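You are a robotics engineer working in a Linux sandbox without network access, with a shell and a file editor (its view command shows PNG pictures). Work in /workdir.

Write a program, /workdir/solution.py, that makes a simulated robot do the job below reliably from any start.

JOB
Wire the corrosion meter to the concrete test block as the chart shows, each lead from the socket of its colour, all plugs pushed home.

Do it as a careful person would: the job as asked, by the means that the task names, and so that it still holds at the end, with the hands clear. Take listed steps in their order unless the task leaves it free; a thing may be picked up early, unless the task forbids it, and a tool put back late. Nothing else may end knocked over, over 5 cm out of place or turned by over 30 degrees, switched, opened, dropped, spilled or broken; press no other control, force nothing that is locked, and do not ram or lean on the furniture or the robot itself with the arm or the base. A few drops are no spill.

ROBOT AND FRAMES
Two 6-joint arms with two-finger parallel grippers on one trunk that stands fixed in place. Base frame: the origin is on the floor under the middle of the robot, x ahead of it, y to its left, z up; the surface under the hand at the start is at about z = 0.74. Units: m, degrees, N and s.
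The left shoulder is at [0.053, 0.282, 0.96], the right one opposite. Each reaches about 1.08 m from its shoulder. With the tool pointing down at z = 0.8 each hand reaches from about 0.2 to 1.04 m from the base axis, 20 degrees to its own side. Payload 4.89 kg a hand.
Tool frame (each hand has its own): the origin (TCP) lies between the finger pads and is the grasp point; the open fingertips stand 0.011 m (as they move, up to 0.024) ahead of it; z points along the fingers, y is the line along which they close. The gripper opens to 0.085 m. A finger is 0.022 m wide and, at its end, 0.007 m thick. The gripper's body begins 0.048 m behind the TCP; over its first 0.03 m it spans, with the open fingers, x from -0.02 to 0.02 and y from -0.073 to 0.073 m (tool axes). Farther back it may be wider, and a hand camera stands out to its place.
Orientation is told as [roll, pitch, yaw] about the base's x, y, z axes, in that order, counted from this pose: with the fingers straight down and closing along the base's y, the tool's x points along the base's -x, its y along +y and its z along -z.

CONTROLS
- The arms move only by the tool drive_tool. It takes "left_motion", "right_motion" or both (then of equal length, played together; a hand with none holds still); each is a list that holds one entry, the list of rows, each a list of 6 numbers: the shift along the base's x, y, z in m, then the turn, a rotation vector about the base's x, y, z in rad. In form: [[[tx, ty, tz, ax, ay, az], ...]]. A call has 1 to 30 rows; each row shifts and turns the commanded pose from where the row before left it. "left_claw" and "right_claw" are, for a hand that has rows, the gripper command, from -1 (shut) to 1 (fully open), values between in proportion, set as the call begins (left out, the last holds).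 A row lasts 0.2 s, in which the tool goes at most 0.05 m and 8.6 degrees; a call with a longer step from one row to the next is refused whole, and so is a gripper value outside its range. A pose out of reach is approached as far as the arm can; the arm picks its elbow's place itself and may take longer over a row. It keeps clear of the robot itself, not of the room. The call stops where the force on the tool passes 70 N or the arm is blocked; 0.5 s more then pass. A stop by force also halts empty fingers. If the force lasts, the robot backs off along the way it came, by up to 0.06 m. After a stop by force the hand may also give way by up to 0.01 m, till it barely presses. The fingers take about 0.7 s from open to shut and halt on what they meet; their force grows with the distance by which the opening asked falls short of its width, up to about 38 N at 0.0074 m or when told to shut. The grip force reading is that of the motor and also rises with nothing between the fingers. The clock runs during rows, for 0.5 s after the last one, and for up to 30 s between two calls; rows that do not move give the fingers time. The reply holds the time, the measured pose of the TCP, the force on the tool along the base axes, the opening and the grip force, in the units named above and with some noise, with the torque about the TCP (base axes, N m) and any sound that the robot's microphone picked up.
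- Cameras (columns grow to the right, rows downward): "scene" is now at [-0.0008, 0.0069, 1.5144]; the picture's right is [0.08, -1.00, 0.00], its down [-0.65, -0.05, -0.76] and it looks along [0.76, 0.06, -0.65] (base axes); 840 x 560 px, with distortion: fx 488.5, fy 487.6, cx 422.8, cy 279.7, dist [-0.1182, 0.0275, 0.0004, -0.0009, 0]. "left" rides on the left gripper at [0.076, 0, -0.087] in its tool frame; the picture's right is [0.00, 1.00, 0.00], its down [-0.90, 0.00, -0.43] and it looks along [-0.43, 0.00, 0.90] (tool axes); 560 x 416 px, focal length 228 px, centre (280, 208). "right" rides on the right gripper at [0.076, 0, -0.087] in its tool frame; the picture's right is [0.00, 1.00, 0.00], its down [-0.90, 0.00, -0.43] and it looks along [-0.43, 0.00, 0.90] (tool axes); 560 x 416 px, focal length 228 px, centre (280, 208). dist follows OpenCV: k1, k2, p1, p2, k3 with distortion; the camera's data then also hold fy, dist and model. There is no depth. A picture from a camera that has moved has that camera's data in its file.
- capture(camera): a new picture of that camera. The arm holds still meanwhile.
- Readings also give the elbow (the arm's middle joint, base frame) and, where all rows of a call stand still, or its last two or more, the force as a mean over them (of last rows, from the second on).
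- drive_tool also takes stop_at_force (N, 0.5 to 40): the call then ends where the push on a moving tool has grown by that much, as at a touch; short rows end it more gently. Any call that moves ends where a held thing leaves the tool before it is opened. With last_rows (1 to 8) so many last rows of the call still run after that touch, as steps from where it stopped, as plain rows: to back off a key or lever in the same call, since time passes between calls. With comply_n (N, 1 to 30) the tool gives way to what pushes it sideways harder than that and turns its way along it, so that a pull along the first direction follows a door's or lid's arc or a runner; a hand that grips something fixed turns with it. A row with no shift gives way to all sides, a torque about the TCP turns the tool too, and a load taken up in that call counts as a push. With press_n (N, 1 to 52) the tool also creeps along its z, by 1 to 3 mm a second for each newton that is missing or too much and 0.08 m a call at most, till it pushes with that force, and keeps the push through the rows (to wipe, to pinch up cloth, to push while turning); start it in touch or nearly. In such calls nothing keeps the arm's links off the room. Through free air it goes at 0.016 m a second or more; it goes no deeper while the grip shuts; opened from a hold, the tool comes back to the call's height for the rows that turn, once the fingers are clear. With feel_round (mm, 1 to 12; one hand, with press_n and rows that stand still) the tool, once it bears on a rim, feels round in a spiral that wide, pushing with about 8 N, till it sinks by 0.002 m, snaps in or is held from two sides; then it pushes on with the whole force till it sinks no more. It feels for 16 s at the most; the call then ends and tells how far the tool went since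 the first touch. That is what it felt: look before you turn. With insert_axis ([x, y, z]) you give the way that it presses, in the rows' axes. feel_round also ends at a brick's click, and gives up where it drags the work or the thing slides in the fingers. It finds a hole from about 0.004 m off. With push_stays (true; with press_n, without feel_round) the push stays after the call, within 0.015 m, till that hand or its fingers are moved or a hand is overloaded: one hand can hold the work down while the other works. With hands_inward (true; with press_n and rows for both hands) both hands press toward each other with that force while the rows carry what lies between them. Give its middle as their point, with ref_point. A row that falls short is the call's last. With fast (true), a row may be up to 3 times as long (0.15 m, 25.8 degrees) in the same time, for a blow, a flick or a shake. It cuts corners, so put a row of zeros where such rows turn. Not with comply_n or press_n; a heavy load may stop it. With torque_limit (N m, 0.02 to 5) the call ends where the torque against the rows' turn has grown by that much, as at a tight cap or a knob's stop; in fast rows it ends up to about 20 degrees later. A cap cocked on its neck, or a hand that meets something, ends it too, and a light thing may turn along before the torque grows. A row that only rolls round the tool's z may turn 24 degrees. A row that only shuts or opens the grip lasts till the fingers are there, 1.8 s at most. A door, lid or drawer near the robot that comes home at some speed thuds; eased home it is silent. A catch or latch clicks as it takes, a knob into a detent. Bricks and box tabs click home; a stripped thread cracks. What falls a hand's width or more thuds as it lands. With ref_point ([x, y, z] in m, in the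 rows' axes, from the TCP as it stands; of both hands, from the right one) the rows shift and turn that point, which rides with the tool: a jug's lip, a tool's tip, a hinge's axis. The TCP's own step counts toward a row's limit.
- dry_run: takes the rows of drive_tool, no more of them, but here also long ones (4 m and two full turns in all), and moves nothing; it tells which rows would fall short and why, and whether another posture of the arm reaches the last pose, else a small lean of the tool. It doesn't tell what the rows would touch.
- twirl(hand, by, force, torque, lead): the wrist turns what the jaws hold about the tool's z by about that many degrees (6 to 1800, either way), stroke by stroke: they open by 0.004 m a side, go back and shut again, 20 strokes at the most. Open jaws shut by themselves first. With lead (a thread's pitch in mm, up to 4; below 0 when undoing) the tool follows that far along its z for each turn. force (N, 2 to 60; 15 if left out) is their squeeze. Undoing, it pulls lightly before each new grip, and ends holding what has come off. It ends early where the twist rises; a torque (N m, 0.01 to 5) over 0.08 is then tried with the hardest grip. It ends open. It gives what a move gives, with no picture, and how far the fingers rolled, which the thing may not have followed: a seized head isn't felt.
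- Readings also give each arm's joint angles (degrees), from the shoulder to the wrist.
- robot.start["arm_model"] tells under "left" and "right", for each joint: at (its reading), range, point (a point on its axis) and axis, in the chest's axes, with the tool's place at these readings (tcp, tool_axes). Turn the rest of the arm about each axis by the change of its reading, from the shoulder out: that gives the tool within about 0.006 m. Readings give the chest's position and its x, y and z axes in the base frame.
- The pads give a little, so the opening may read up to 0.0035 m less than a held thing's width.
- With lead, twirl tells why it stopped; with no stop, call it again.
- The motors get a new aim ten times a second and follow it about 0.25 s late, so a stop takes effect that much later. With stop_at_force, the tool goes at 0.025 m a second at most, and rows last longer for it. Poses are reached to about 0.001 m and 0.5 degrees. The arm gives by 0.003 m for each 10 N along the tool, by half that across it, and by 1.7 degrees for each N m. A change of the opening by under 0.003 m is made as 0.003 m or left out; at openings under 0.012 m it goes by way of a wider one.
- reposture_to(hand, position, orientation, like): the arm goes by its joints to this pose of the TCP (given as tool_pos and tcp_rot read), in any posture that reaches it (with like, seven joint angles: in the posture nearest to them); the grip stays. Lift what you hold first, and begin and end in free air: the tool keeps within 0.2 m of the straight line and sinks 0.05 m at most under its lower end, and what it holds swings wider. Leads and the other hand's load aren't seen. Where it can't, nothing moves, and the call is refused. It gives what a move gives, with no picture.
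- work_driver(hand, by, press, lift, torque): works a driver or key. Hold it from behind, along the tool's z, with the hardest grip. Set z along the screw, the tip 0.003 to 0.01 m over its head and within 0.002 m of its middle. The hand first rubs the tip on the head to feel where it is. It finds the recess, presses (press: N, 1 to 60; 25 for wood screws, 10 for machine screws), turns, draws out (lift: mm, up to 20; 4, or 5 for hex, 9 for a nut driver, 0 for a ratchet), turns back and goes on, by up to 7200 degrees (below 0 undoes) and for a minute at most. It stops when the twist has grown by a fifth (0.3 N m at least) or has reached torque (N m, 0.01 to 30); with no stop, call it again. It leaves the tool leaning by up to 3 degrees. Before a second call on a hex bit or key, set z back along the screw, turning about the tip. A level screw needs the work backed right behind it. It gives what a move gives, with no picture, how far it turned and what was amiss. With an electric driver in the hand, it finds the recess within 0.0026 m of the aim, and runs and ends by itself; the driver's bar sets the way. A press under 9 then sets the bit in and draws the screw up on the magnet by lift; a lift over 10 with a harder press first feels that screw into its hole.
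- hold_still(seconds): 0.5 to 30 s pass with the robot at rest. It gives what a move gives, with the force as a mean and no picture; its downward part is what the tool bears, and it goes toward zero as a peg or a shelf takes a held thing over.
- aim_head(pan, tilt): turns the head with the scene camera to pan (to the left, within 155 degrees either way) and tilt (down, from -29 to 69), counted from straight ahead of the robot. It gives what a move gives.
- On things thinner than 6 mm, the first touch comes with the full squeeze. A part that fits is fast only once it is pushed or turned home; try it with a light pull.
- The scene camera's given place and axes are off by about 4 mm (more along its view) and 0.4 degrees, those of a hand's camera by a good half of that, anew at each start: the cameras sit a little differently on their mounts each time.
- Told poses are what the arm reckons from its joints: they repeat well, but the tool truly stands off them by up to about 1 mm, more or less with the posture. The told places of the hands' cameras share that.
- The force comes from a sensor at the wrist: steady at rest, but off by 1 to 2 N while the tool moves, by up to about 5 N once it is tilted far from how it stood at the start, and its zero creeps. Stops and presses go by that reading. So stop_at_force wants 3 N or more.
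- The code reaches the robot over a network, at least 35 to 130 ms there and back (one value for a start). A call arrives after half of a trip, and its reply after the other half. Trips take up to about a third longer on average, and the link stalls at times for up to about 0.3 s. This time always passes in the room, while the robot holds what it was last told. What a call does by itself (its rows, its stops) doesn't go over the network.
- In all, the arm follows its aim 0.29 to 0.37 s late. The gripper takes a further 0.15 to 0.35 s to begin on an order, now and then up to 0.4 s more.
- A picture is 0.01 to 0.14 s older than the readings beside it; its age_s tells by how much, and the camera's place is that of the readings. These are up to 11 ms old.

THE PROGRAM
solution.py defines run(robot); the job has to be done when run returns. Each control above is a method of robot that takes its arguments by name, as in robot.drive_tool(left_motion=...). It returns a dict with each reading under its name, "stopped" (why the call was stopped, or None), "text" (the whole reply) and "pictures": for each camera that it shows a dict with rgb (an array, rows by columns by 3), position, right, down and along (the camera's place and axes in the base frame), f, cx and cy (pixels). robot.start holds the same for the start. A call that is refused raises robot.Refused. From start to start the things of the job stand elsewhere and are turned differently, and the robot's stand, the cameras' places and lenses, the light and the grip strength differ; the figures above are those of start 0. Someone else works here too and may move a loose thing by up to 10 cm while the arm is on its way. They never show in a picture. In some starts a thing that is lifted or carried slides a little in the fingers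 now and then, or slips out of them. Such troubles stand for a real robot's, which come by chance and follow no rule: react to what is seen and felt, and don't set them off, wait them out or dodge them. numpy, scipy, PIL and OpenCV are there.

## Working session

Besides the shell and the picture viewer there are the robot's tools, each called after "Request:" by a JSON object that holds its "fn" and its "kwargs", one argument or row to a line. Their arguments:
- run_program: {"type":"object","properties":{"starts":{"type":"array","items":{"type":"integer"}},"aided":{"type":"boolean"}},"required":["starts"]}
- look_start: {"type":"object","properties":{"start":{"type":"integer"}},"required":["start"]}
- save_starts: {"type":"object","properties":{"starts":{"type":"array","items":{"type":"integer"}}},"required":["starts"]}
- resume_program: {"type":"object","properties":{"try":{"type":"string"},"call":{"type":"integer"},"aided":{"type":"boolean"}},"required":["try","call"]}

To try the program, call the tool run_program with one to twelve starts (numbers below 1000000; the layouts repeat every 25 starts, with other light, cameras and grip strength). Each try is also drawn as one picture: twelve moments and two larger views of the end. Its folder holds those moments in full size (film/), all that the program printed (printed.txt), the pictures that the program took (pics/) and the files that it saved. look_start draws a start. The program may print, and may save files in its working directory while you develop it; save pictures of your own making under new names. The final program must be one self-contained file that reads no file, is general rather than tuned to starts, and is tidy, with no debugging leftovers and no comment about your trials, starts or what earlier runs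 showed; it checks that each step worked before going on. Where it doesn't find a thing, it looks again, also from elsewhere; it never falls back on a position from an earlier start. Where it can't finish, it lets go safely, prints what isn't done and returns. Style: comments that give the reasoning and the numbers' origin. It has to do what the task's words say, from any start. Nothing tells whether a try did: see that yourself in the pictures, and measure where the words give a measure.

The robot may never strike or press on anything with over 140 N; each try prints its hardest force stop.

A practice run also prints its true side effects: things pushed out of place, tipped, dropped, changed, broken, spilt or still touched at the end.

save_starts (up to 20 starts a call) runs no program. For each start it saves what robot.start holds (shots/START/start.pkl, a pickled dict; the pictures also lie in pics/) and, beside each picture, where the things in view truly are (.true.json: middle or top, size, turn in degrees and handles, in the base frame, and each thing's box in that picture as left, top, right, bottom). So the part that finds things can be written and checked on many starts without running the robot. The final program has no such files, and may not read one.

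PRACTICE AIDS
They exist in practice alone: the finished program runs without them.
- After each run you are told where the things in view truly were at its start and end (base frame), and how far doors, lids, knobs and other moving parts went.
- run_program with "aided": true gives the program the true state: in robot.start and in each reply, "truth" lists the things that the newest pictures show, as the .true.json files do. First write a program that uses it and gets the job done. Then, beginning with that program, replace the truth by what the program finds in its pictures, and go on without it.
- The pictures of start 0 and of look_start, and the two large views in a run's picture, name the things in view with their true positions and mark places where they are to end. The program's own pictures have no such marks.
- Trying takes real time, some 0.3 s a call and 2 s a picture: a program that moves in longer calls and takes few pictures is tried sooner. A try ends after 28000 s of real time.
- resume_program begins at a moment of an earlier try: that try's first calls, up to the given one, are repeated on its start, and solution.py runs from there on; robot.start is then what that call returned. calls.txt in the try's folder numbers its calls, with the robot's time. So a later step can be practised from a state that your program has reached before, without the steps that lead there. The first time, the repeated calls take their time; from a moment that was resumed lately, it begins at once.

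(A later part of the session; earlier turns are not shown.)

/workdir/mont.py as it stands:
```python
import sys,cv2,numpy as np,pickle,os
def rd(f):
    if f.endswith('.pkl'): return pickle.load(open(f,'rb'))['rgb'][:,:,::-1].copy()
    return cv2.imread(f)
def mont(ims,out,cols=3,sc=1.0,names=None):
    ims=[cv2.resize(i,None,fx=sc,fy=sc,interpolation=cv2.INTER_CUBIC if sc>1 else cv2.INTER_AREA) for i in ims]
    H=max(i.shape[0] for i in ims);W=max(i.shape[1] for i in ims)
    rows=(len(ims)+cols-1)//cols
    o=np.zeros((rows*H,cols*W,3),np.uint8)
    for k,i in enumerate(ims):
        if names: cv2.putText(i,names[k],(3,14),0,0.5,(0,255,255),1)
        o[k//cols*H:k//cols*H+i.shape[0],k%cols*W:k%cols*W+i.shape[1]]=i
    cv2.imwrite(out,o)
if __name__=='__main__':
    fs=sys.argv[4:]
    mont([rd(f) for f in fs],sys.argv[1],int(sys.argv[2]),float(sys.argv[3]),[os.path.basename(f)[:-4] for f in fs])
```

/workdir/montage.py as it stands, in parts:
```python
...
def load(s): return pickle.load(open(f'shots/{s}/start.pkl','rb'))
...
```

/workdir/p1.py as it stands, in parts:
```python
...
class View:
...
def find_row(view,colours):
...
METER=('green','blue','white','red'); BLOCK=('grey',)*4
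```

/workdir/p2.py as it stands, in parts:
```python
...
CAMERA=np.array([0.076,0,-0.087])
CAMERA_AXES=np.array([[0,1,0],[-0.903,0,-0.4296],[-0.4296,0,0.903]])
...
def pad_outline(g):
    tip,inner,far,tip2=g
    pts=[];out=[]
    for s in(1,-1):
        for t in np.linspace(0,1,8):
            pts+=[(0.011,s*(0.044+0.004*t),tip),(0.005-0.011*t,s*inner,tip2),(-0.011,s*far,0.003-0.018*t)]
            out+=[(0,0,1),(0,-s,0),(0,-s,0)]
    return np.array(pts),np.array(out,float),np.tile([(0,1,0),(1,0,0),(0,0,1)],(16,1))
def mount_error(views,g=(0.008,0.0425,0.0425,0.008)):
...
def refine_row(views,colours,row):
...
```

```bash
cd /workdir; cat > t3.py <<'E'
from p2 import *
import glob,pickle,sys
from mont import mont
ims=[]
for d,h in (('runs/007_start13','right'),('runs/007_start8','right'),('runs/007_start44','left')):
    P=lambda tag:[pickle.load(open(f,'rb')) for f in sorted(glob.glob(f'{d}/shot*{h}_{tag}.pkl'))]
    vs=[View(p) for t in('over','survey','fingers') for p in P(t)]
    sh,res,peak=mount_error(vs)
    g=np.mean([v.rgb for v in vs],0)[:,:,::-1]
    pts,_,_=pad_outline((0.008,0.0425,0.0425,0.008))
    q=(pts-CAMERA)@CAMERA_AXES.T-sh; p=vs[0].centre+vs[0].f*q[:,:2]/q[:,2:]
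    big=cv2.resize((255*(g/255)**0.6).astype(np.uint8),None,fx=7,fy=7,interpolation=cv2.INTER_CUBIC)
    for u,v in p: cv2.circle(big,(int((u+.5)*7),int((v+.5)*7)),2,(0,0,255),-1)
    ims+=[big[235*7:330*7,140*7:210*7].copy(),big[235*7:330*7,350*7:420*7].copy()]
mont(ims[:4],'v/a.png',4)
E
python3 t3.py
```

```text
(no output)
```

View /workdir/v/a.png

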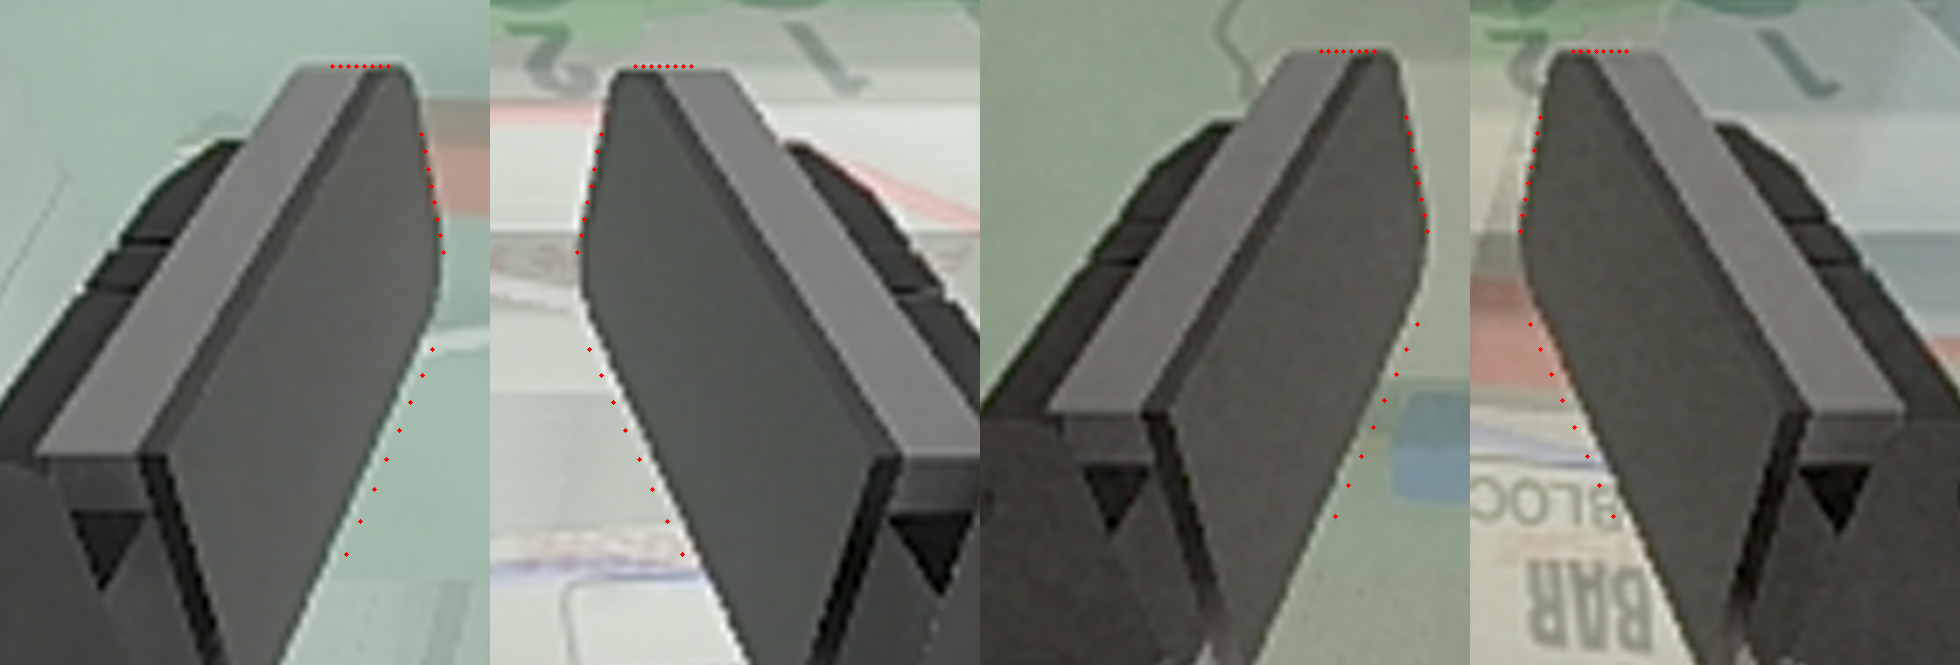

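```bash
cd /workdir; python3 - <<'E'
s=open('p2.py').read()
s=s.replace("(0.011,s*(0.044+0.004*t),tip),(0.005-0.011*t,s*inner,tip2),(-0.011,s*far,0.003-0.018*t)]","(0.011,s*(0.0432+0.004*t),tip),(0.006-0.012*t,s*inner,tip),(-0.011,s*(far+lean*0.02*t),0.003-0.02*t)]").replace("tip,inner,far,tip2=g","tip,inner,far,lean=g")
s=s.replace("np.tile([(0,1,0),(1,0,0),(0,0,1)],(16,1))","np.tile([(0,1,0),(1,0,0),(0,0,1)],(16,1))")
open('p2.py','w').write(s)
E
cat > t2.py <<'E'
from p2 import *
import glob,pickle,sys
np.set_printoptions(precision=2,suppress=True,linewidth=150)
D=[]
for d in sorted(glob.glob('runs/007*')):
    for h,c in(('left',METER),('right',BLOCK)):
        P=lambda tag:[pickle.load(open(f,'rb')) for f in sorted(glob.glob(f'{d}/shot*{h}_{tag}.pkl'))]
        vs=[View(p) for t in('over','survey','fingers') for p in P(t)]
        _,ctr,yaw=find_row(vs[0],c)
        true=np.array([round((ctr[0]-0.82)/0.05)*0.05+0.82,round((ctr[1]-(0.085 if h=='left' else -0.235))/0.05)*0.05+(0.085 if h=='left' else -0.235),0.79])
        D.append((d,h,c,vs,P('row'),ctr,yaw,true))
def ev(G,verbose=False):
    E=[];S=[];RES=[]
    for d,h,c,vs,rows,ctr,yaw,true in D:
        sh,res,peak=mount_error(vs,G)
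        x,r,n=refine_row([View(p,sh) for p in rows],c,np.r_[true,yaw])
        if verbose: print(d[9:],h,'shift',sh*1e3,'res',np.abs(res).mean().round(2),'cal',(x[:3]-true)*1e3,x[3:]*[1,1e3],round(r,2),n)
        E.append((x[:3]-true)*1e3);S.append(sh*1e3);RES.append(res)
    E=np.array(E);R=np.mean(RES,0).reshape(2,8,3).mean(0)
    if verbose: print(E[::2].mean(0),E[::2].std(0),E[1::2].mean(0),E[1::2].std(0),np.mean(S,0),np.std(S,0));print(R.T)
    return np.r_[E.mean(0)[[0,2]],R.ravel()]
G=np.array((0.0085,0.0425,0.043,0.05))
for it in range(3):
    r=ev(G);J=np.array([(ev(G+np.eye(4)[i]*h)-r)/h for i,h in enumerate((2e-4,2e-4,2e-4,0.01))]).T
    G=G-np.linalg.lstsq(J,r,rcond=None)[0];print((G*1e3))
ev(G,True)
E
time python3 t2.py
```

```text
[ 8.69 41.82 43.3  -2.39]
[ 8.11 41.55 43.1  -1.49]
[ 7.76 41.39 43.01 -3.96]
start13 left shift [2.45 1.77 5.88] res 0.14 cal [-1.22 -1.23 -0.25] [ 0.03 12.66] 0.06 4
start13 right shift [-1.53 -0.1   1.45] res 0.16 cal [-0.34  1.83  0.31] [ 0.32 12.51] 0.11 4
start14 left shift [ 1.78 -0.12 -2.92] res 0.29 cal [-1.05  0.58 -0.32] [ 0.26 12.6 ] 0.06 4
start14 right shift [ 0.99  1.92 -0.54] res 0.1 cal [-1.47  0.93 -0.29] [ 0.18 12.45] 0.05 4
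start16 left shift [ 0.82 -0.39  3.31] res 0.13 cal [0.26 0.45 0.15] [ 0.08 12.53] 0.06 4
start16 right shift [ 0.42  2.85 -0.35] res 0.13 cal [-1.9  -0.66 -1.62] [-0.15 12.5 ] 0.06 4
start18 left shift [-0.5   1.14  0.78] res 0.31 cal [-0.18  0.77  0.33] [ 0.19 12.65] 0.07 4
start18 right shift [ 0.25  0.55 -1.16] res 0.18 cal [ 0.1   0.67 -0.11] [-0.1  12.54] 0.06 4
start2 left shift [ 3.4  -2.26 -0.15] res 0.14 cal [-0.98  1.32 -0.16] [-0.04 12.65] 0.07 4
start2 right shift [ 3.46 -1.53 -0.56] res 0.11 cal [-0.16 -0.68  0.02] [-0.01 12.45] 0.1 4
start22 left shift [0.2  1.36 3.22] res 0.28 cal [0.1  1.22 0.39] [-0.22 12.69] 0.08 4
start22 right shift [-1.25 -0.99  3.92] res 0.15 cal [-0.02 -0.09  0.69] [ 0.08 12.26] 0.12 4
start35 left shift [-1.07 -0.49  1.3 ] res 0.13 cal [0.16 0.77 1.04] [-0.03 12.55] 0.11 4
start35 right shift [-0.97  3.21 -1.89] res 0.32 cal [-0.02 -0.64 -1.46] [-0.17 12.37] 0.11 4
start37 left shift [ 0.9   1.38 -2.81] res 0.19 cal [0.97 0.97 1.75] [-0.1  12.65] 0.08 4
start37 right shift [ 0.88  2.58 -1.88] res 0.25 cal [ 0.71 -2.41  0.73] [-0.46 12.45] 0.08 4
start4 left shift [ 1.03  1.65 -4.27] res 0.2 cal [ 0.01  0.33 -1.07] [-0.04 12.83] 0.11 4
start4 right shift [-0.51  0.96  2.91] res 0.13 cal [ 0.49 -0.11 -0.54] [-0.17 12.42] 0.08 4
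start44 left shift [-0.95  0.79  1.1 ] res 0.16 cal [-1.11  1.13 -1.18] [-0.19 12.64] 0.06 4
start44 right shift [-0.15  0.37 -1.12] res 0.12 cal [ 0.57 -0.52 -0.19] [-0.03 12.32] 0.06 4
start46 left shift [-0.92  2.21 -1.23] res 0.23 cal [-0.14 -1.36 -0.21] [ 0.35 12.72] 0.18 4
start46 right shift [-0.82 -0.16  3.38] res 0.14 cal [-0.16  0.26 -0.29] [-0.24 12.37] 0.08 4
start8 left shift [-0.07 -0.4   0.65] res 0.18 cal [ 0.85 -0.86  0.09] [-0.27 12.73] 0.1 4
start8 right shift [-0.31  0.33 -3.25] res 0.13 cal [-0.84 -1.11 -1.15] [ 0.01 12.51] 0.07 4
[-0.19  0.34  0.05] [0.72 0.91 0.77] [-0.25 -0.21 -0.32] [0.76 1.03 0.73] [0.31 0.69 0.24] [1.35 1.36 2.52]
[[-0.12 -0.02  0.2   0.48  0.34 -0.02 -0.13 -0.13]
 [-0.06 -0.03 -0.04 -0.03 -0.05 -0.06  0.05  0.5 ]
 [-0.04 -0.03 -0.02 -0.03 -0.01  0.01  0.02  0.06]]
real	0m31.093s
user	0m31.977s
sys	0m1.037s
```

```bash
cd /workdir && ls && cat base.py && cat p1.py && cat p2.py
```

```text
base.py
geo.py
info.py
mont.py
montage.py
p1.py
p2.py
pics
runs
shots
solution.py
start0
t2.py
t3.py
top.py
v
import numpy as np, cv2, pickle
from scipy.spatial.transform import Rotation as Rot
R0=np.diag([-1.,1.,-1.])
def rot(yaw=0,tilt=0,roll=0):
    return (Rot.from_euler('z',yaw,degrees=True)*Rot.from_euler('y',-tilt,degrees=True)*Rot.from_euler('x',roll,degrees=True)).as_matrix()@R0
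Z=[0]*6
class Bot:
    def __init__(s,robot):
        s.r=robot; s.last=robot.start; s.n=0; s.aim={h:s.pose(h) for h in('left','right')}
    def pose(s,h):
        return np.array(s.last[h+'_tool_pos'],float), Rot.from_euler('xyz',s.last[h+'_tcp_rot'],degrees=True).as_matrix()@R0
    def call(s,name,**k):
        s.last=getattr(s.r,name)(**k)
        if s.last['stopped']: print('STOP',name,s.last['stopped'])
        extra=[l for l in s.last['text'].split('\n') if not l.startswith(('t:','left_','right_','chest','head','left joints','right joints'))]
        if extra and not s.last['stopped']: print('EXTRA',extra)
        return s.last
    def rows(s,h,rs,claw=None,**k):
        a={h+'_motion':[[list(map(float,r)) for r in rs]]}
        if claw is not None: a[h+'_claw']=claw
        s.call('drive_tool',**a,**k)
        p,R=s.aim[h]
        for r in rs: p=p+np.array(r[:3]); R=Rot.from_rotvec(r[3:]).as_matrix()@R
        s.aim[h]=s.pose(h) if s.last['stopped'] or 'press_n' in k else (p,R)
    def move(s,h,p,R=None,step=0.04,claw=None,settle=0,**k):
        p0,Ra=s.aim[h]
        if R is None: R=Ra
        d=np.array(p)-p0; rv=Rot.from_matrix(R@Ra.T).as_rotvec()
        n=int(max(1,np.ceil(np.linalg.norm(d)/step),np.ceil(np.degrees(np.linalg.norm(rv))/8)))
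        rows=[list(map(float,np.r_[d/n,rv/n]))]*n+[[0.]*6]*settle
        while rows:
            s.rows(h,rows[:30],claw,**k); rows=rows[30:]
            if s.last['stopped']: break
        return s.last
    def shot(s,c,tag=''):
        r=s.r.capture(camera=c)
        pic=dict(r['pictures'][c]); pic['read']={k:v for k,v in s.last.items() if k not in('pictures',)}; pic['truth']=r.get('truth')
        pickle.dump(pic,open(f'shot{s.n:03d}_{c}_{tag}.pkl','wb')); s.n+=1
        return pic
    def show(s,h,tag=''):
        l=s.last
        print(tag,'t',l['t'],l[h+'_tool_pos'],l[h+'_tcp_rot'],'F',l[h+'_wrist_force'],'T',l[h+'_torque'],'w',l[h+'_width'],l[h+'_gripper_force'])
def claw(w): return 2*w/0.085-1
def trueplug(truth,near):
    c=min((np.array(t['centre']) for t in truth if t['name']=='banana plug'),key=lambda c:np.linalg.norm(c[:2]-near[:2]))
    ends=[np.array(e) for t in truth if t['name']=='meter lead' for e in t['corners']]
    e=min(ends,key=lambda e:abs(np.linalg.norm(e-c)-0.028))
    d=c-e; return c,np.degrees(np.arctan2(d[1],d[0]))
def dirv(yaw): return np.array([np.cos(np.radians(yaw)),np.sin(np.radians(yaw)),0])
import cv2
import numpy as np
from scipy.optimize import least_squares
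from scipy.spatial.transform import Rotation

BENCH=0.74; PITCH=0.05; SOCKET_HEIGHT=0.05; DISC=0.012
UP=np.array([0,0,1.])
def heading(yaw):
    return np.array([np.cos(np.radians(yaw)),np.sin(np.radians(yaw)),0.])
class View:
    def __init__(self,picture,shift=np.zeros(3)):
        self.rgb=picture['rgb'].astype(np.float32)
        self.log=np.log(cv2.GaussianBlur(self.rgb,(0,0),0.7)+8)
        self.axes=np.array([picture[k] for k in('right','down','along')],float)
        self.place=np.array(picture['position'],float)+shift@self.axes
        self.f=picture['f']; self.centre=np.array([picture['cx'],picture['cy']])-0.5
    def pixels(self,points):
        q=(np.asarray(points)-self.place)@self.axes.T
        return self.centre+self.f*q[...,:2]/np.maximum(q[...,2:],1e-3)
def sample(image,pixels,outside=0):
    shape=pixels.shape[:-1]
    p=pixels.reshape(-1,shape[-1],2).astype(np.float32)
    out=cv2.remap(image,p,None,cv2.INTER_LINEAR,borderMode=cv2.BORDER_CONSTANT,borderValue=[outside]*4)
    return out.reshape(shape+image.shape[2:])
TINTS={'green':(-.5,1,-.5),'blue':(-1,0,1),'white':(1/3,1/3,1/3),'red':(1,-1,0),'grey':(-1/3,-1/3,-1/3)}
def find_row(view,colours):
    step=0.002
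    x,y=np.meshgrid(np.arange(0.6,1.05,step),np.arange(-0.7,0.7,step),indexing='ij')
    grid=np.stack([x,y,np.full_like(x,BENCH+SOCKET_HEIGHT)],-1)
    ring=[np.array([0,np.cos(a),np.sin(a)]) for a in np.arange(8)*np.pi/4]
    inner=np.array([sample(view.log,view.pixels(grid+0.0065*r),np.nan) for r in ring])
    outer=np.array([sample(view.log,view.pixels(grid+0.0165*r),np.nan) for r in ring])
    discs={}
    for c in set(colours):
        discs[c]=np.nan_to_num(np.sort(inner@TINTS[c],0)[1]-np.sort(outer@TINTS[c],0)[-3]+0*outer.sum((0,3)),nan=-1).astype(np.float32)
    best=(-9,None,None)
    for yaw in range(-20,21,2):
        left=heading(yaw+90)
        s=[cv2.warpAffine(discs[c],np.float32([[1,0,-(1.5-k)*PITCH*left[1]/step],[0,1,-(1.5-k)*PITCH*left[0]/step]]),x.shape[::-1],borderValue=-1) for k,c in enumerate(colours)]
        s=np.min(s,0)+0.1*np.mean(s,0)
        i=np.unravel_index(s.argmax(),s.shape)
        if s[i]>best[0]: best=(s[i],grid[i],yaw)
    return best
METER=('green','blue','white','red'); BLOCK=('grey',)*4
from p1 import *
CAMERA=np.array([0.076,0,-0.087])
CAMERA_AXES=np.array([[0,1,0],[-0.903,0,-0.4296],[-0.4296,0,0.903]])
def steps_along(image,pixels,normals,reach):
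    """Offset (px) and height of the steepest rise of image along each normal."""
    t=np.arange(-reach-1,reach+1.01,0.25)
    profile=sample(image,pixels[:,None]+t[:,None]*normals[:,None],np.nan)
    rise=np.nan_to_num(profile[:,8:]-profile[:,:-8])
    peak=rise.max(1)
    k=rise.argmax(1)
    near=np.abs(np.arange(rise.shape[1])-k[:,None])<=8
    w=np.maximum(rise-0.6*peak[:,None],0)*near+1e-9
    return (w*t[4:-4]).sum(1)/w.sum(1),peak
def unit(v): return v/np.linalg.norm(v,axis=-1,keepdims=True)
def pad_outline(g):
    tip,inner,far,lean=g
    pts=[];out=[]
    for s in(1,-1):
        for t in np.linspace(0,1,8):
            pts+=[(0.011,s*(0.0432+0.004*t),tip),(0.006-0.012*t,s*inner,tip),(-0.011,s*(far+lean*0.02*t),0.003-0.02*t)]
            out+=[(0,0,1),(0,-s,0),(0,-s,0)]
    return np.array(pts),np.array(out,float),np.tile([(0,1,0),(1,0,0),(0,0,1)],(16,1))
def mount_error(views,g=(0.008,0.0425,0.0425,0.008)):
    grey=np.mean([v.rgb.mean(2) for v in views],0).astype(np.float32)
    grey=cv2.GaussianBlur(grey,(0,0),0.6)
    pts,out,run=pad_outline(g)
    def px(p,shift):
        q=(p-CAMERA)@CAMERA_AXES.T-shift
        return views[0].centre+views[0].f*q[...,:2]/q[...,2:]
    z=np.zeros(3)
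    t=unit(px(pts+1e-4*run,z)-px(pts,z)); n=t[:,::-1]*[1,-1]
    n*=np.sign(((px(pts+1e-4*out,z)-px(pts,z))*n).sum(1))[:,None]
    r=np.arange(-0.007,0.0071,0.0005)
    shifts=np.stack(np.meshgrid(r,r,r[::2]),-1).reshape(-1,1,3)
    p=px(pts,shifts); lg=np.log(grey+20)
    shift=shifts[(sample(lg,p+1.5*n)-sample(lg,p-1.5*n)).sum(1).argmax(),0]
    for _ in range(2):
        p=px(pts,shift); off,peak=steps_along(grey,p,n,2.5)
        fit=least_squares(lambda s:((px(pts,s)-p)*n).sum(1)-off,shift,loss='soft_l1',f_scale=0.2,x_scale=1e-3)
        shift=fit.x
    return shift,fit.fun,peak
def row_points(row):
    return row[:3]+np.outer(1.5-np.arange(4),PITCH*heading(row[3]+90))
def refine_row(views,colours,row):
    a=np.arange(24)*np.pi/12
    def rims(row,radius):
        ring=np.outer(np.cos(a),heading(row[3]+90))+np.outer(np.sin(a),UP)
        return row_points(row)[:,None]+radius*ring
    x=np.r_[row,DISC]
    for reach in(6,3,2):
        seen=[]
        for v in views:
            for k,c in enumerate(colours):
                p=v.pixels(rims(x,x[4])[k]); t=unit(np.roll(p,1,0)-np.roll(p,-1,0)); n=t[:,::-1]*[1,-1]
                n*=np.sign(((p-p.mean(0))*n).sum(1))[:,None]
                if p[:,1].max()>238 and np.abs(p[:,0]-280).max()>68 or np.abs(p[:,0]-280).max()>270: continue
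                off,peak=steps_along((-v.rgb@np.float32(TINTS[c])),p,n,reach)
                seen.append((v,k,p+off[:,None]*n,n))
        fit=least_squares(lambda x:np.concatenate([((v.pixels(rims(x,x[4])[k])-p)*n).sum(1) for v,k,p,n in seen]),x,loss='soft_l1',f_scale=0.3,x_scale=[1e-3]*3+[1,1e-3])
        x=fit.x
    return x,np.median(np.abs(fit.fun)),len(seen)
```

```bash
cd /workdir && cat solution.py | tail -80 && cat geo.py mont.py t3.py && ls runs && ls runs/007_start2
```

```text
        r=s.r.capture(camera=c)
        pic=dict(r['pictures'][c]); pic['read']={k:v for k,v in s.last.items() if k not in('pictures',)}; pic['truth']=r.get('truth')
        pickle.dump(pic,open(f'shot{s.n:03d}_{c}_{tag}.pkl','wb')); s.n+=1
        return pic
    def show(s,h,tag=''):
        l=s.last
        print(tag,'t',l['t'],l[h+'_tool_pos'],l[h+'_tcp_rot'],'F',l[h+'_wrist_force'],'T',l[h+'_torque'],'w',l[h+'_width'],l[h+'_gripper_force'])
def claw(w): return 2*w/0.085-1
def trueplug(truth,near):
    c=min((np.array(t['centre']) for t in truth if t['name']=='banana plug'),key=lambda c:np.linalg.norm(c[:2]-near[:2]))
    ends=[np.array(e) for t in truth if t['name']=='meter lead' for e in t['corners']]
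    e=min(ends,key=lambda e:abs(np.linalg.norm(e-c)-0.028))
    d=c-e; return c,np.degrees(np.arctan2(d[1],d[0]))
def dirv(yaw): return np.array([np.cos(np.radians(yaw)),np.sin(np.radians(yaw)),0])
import cv2
import numpy as np
from scipy.optimize import least_squares
from scipy.spatial.transform import Rotation

BENCH=0.74; PITCH=0.05; SOCKET_HEIGHT=0.05; DISC=0.012
UP=np.array([0,0,1.])
def heading(yaw):
    return np.array([np.cos(np.radians(yaw)),np.sin(np.radians(yaw)),0.])
class View:
    def __init__(self,picture,shift=np.zeros(3)):
        self.rgb=picture['rgb'].astype(np.float32)
        self.log=np.log(cv2.GaussianBlur(self.rgb,(0,0),0.7)+8)
        self.axes=np.array([picture[k] for k in('right','down','along')],float)
        self.place=np.array(picture['position'],float)+shift@self.axes
        self.f=picture['f']; self.centre=np.array([picture['cx'],picture['cy']])-0.5
    def pixels(self,points):
        q=(np.asarray(points)-self.place)@self.axes.T
        return self.centre+self.f*q[...,:2]/np.maximum(q[...,2:],1e-3)
def sample(image,pixels,outside=0):
    shape=pixels.shape[:-1]
    p=pixels.reshape(-1,shape[-1],2).astype(np.float32)
    out=cv2.remap(image,p,None,cv2.INTER_LINEAR,borderMode=cv2.BORDER_CONSTANT,borderValue=[outside]*4)
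    return out.reshape(shape+image.shape[2:])
TINTS={'green':(-.5,1,-.5),'blue':(-1,0,1),'white':(1/3,1/3,1/3),'red':(1,-1,0),'grey':(-1/3,-1/3,-1/3)}
def find_row(view,colours):
    step=0.002
    x,y=np.meshgrid(np.arange(0.6,1.05,step),np.arange(-0.7,0.7,step),indexing='ij')
    grid=np.stack([x,y,np.full_like(x,BENCH+SOCKET_HEIGHT)],-1)
    ring=[np.array([0,np.cos(a),np.sin(a)]) for a in np.arange(8)*np.pi/4]
    inner=np.array([sample(view.log,view.pixels(grid+0.0065*r),np.nan) for r in ring])
    outer=np.array([sample(view.log,view.pixels(grid+0.0165*r),np.nan) for r in ring])
    discs={}
    for c in set(colours):
        discs[c]=np.nan_to_num(np.sort(inner@TINTS[c],0)[1]-np.sort(outer@TINTS[c],0)[-3]+0*outer.sum((0,3)),nan=-1).astype(np.float32)
    best=(-9,None,None)
    for yaw in range(-20,21,2):
        left=heading(yaw+90)
        s=[cv2.warpAffine(discs[c],np.float32([[1,0,-(1.5-k)*PITCH*left[1]/step],[0,1,-(1.5-k)*PITCH*left[0]/step]]),x.shape[::-1],borderValue=-1) for k,c in enumerate(colours)]
        s=np.min(s,0)+0.1*np.mean(s,0)
        i=np.unravel_index(s.argmax(),s.shape)
        if s[i]>best[0]: best=(s[i],grid[i],yaw)
    return best
METER=('green','blue','white','red'); BLOCK=('grey',)*4
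def run(robot):
    b=Bot(robot); rows={}
    for h,y,c in (('right',-0.27,BLOCK),('left',0.13,METER)):
        b.move(h,(0.712,y,1.0),rot(0,12),settle=1,step=0.05)
        rows[h]=find_row(View(b.shot(h,'over')),c); print(rows[h])
    for h,s in (('left',1),('right',-1)):
        c=rows[h][1]
        b.move(h,c+[-0.085,0.04,0.075],rot(0,25),settle=1,step=0.05); b.shot(h,'row')
        b.move(h,c+[-0.065,-0.04,0.05],rot(0,25),settle=1,step=0.05); b.shot(h,'row')
        if h=='left':
            b.move(h,c+[-0.06,-0.10,0.20],rot(0,40),settle=1,step=0.05)
            b.move(h,c+[0.0,-0.10,0.27],rot(0,40),settle=1,step=0.05); b.shot(h,'chart')
        b.move(h,c+[-0.094,0.08*s,0.19],rot(0,0),settle=1,step=0.05); p=b.shot(h,'survey')
        b.move(h,c+[-0.2,0.1*s,0.06],rot(0,0),settle=1,step=0.05); b.shot(h,'fingers')
        T=p['truth']
        P=[np.array(t['centre']) for t in T if t['name']=='banana plug' and s*(t['centre'][1]-c[1]+0.16*s)>0]
        P.sort(key=lambda q:q[0])
        for q in P[:3]:
            q,yaw=trueplug(T,q)
            if q[0]>c[0]-0.09: continue
            b.move(h,q+[0,0,0.075]-0.012*dirv(yaw),rot(yaw,13),settle=1,step=0.05,claw=claw(0.024)); b.shot(h,'hover')
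        b.move(h,c+[-0.094,0.15*s,0.19],rot(0,0),settle=1,step=0.05,claw=1)
import numpy as np,pickle,cv2,glob
def L(run,n): return pickle.load(open(glob.glob(f'runs/{run}/shot{n:03d}*.pkl')[0],'rb'))
def ray(p,u,v):
    d=p['right']*(u-p['cx'])/p['f']+p['down']*(v-p['cy'])/p['f']+p['along']; return d/np.linalg.norm(d)
def proj(p,X):
    d=np.asarray(X)-p['position']; z=d@p['along']
    return np.stack([p['cx']+p['f']*(d@p['right'])/z,p['cy']+p['f']*(d@p['down'])/z],-1)
def tri(obs):
    A=np.zeros((3,3));b=np.zeros(3)
    for p,u,v in obs:
        d=ray(p,u,v);M=np.eye(3)-np.outer(d,d);A+=M;b+=M@p['position']
    X=np.linalg.solve(A,b); return X.round(4),[np.round(proj(p,X)-[u,v],1).tolist() for p,u,v in obs]
def rect(p,o,ex,ey,w,h,res):
    a,b=np.meshgrid(np.arange(w)*res,np.arange(h)*res)
    X=np.array(o)+a[...,None]*np.array(ex)+b[...,None]*np.array(ey)
    uv=proj(p,X).astype(np.float32)
    return cv2.remap(p['rgb'],uv[...,0],uv[...,1],cv2.INTER_CUBIC)
import sys,cv2,numpy as np,pickle,os
def rd(f):
    if f.endswith('.pkl'): return pickle.load(open(f,'rb'))['rgb'][:,:,::-1].copy()
    return cv2.imread(f)
def mont(ims,out,cols=3,sc=1.0,names=None):
    ims=[cv2.resize(i,None,fx=sc,fy=sc,interpolation=cv2.INTER_CUBIC if sc>1 else cv2.INTER_AREA) for i in ims]
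    H=max(i.shape[0] for i in ims);W=max(i.shape[1] for i in ims)
    rows=(len(ims)+cols-1)//cols
    o=np.zeros((rows*H,cols*W,3),np.uint8)
    for k,i in enumerate(ims):
        if names: cv2.putText(i,names[k],(3,14),0,0.5,(0,255,255),1)
        o[k//cols*H:k//cols*H+i.shape[0],k%cols*W:k%cols*W+i.shape[1]]=i
    cv2.imwrite(out,o)
if __name__=='__main__':
    fs=sys.argv[4:]
    mont([rd(f) for f in fs],sys.argv[1],int(sys.argv[2]),float(sys.argv[3]),[os.path.basename(f)[:-4] for f in fs])
from p2 import *
import glob,pickle,sys
from mont import mont
ims=[]
for d,h in (('runs/007_start13','right'),('runs/007_start8','right'),('runs/007_start44','left')):
    P=lambda tag:[pickle.load(open(f,'rb')) for f in sorted(glob.glob(f'{d}/shot*{h}_{tag}.pkl'))]
    vs=[View(p) for t in('over','survey','fingers') for p in P(t)]
    sh,res,peak=mount_error(vs)
    g=np.mean([v.rgb for v in vs],0)[:,:,::-1]
    pts,_,_=pad_outline((0.008,0.0425,0.0425,0.008))
    q=(pts-CAMERA)@CAMERA_AXES.T-sh; p=vs[0].centre+vs[0].f*q[:,:2]/q[:,2:]
    big=cv2.resize((255*(g/255)**0.6).astype(np.uint8),None,fx=7,fy=7,interpolation=cv2.INTER_CUBIC)
    for u,v in p: cv2.circle(big,(int((u+.5)*7),int((v+.5)*7)),2,(0,0,255),-1)
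    ims+=[big[235*7:330*7,140*7:210*7].copy(),big[235*7:330*7,350*7:420*7].copy()]
mont(ims[:4],'v/a.png',4)
003_start0
004_start0
005_start0
006_start11
007_start13
007_start14
007_start16
007_start18
007_start2
007_start22
007_start35
007_start37
007_start4
007_start44
007_start46
007_start8
calls.txt
film
film.png
pics
printed.txt
shot000_right_over.pkl
shot001_left_over.pkl
shot002_left_row.pkl
shot003_left_row.pkl
shot004_left_chart.pkl
shot005_left_survey.pkl
shot006_left_fingers.pkl
shot007_left_hover.pkl
shot008_left_hover.pkl
shot009_left_hover.pkl
shot010_right_row.pkl
shot011_right_row.pkl
shot012_right_survey.pkl
shot013_right_fingers.pkl
shot014_right_hover.pkl
solution.py
```

```bash
cd /workdir && python3 mont.py v/a.png 3 1 runs/007_start2/shot00[1-9]*.pkl && python3 mont.py v/b.png 3 1 runs/007_start13/shot00[1-9]*.pkl && ls runs/005_start0 runs/006_start11
```

```text
runs/005_start0:
calls.txt
film
film.png
pics
printed.txt
shot000_left_.pkl
shot001_left_.pkl
shot002_left_.pkl
shot003_left_.pkl
shot004_scene_.pkl
shot005_left_.pkl
shot006_scene_.pkl
shot007_left_.pkl
shot008_left_.pkl
shot009_left_.pkl
shot010_left_.pkl
shot011_left_.pkl
shot012_left_.pkl
shot013_left_.pkl
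shot014_left_.pkl
shot015_left_.pkl
shot016_scene_.pkl
solution.py

runs/006_start11:
calls.txt
film
film.png
pics
printed.txt
shot000_right_.pkl
shot001_right_.pkl
shot002_right_.pkl
shot003_right_.pkl
shot004_right_.pkl
shot005_left_.pkl
shot006_left_.pkl
shot007_left_.pkl
shot008_left_.pkl
shot009_left_.pkl
shot010_left_.pkl
shot011_left_.pkl
shot012_left_.pkl
shot013_left_.pkl
shot014_left_.pkl
shot015_left_.pkl
shot016_left_.pkl
shot017_left_.pkl
shot018_left_.pkl
shot019_left_.pkl
shot020_left_.pkl
shot021_left_.pkl
shot022_left_.pkl
shot023_left_.pkl
shot024_left_.pkl
shot025_left_.pkl
shot026_left_.pkl
solution.py
```

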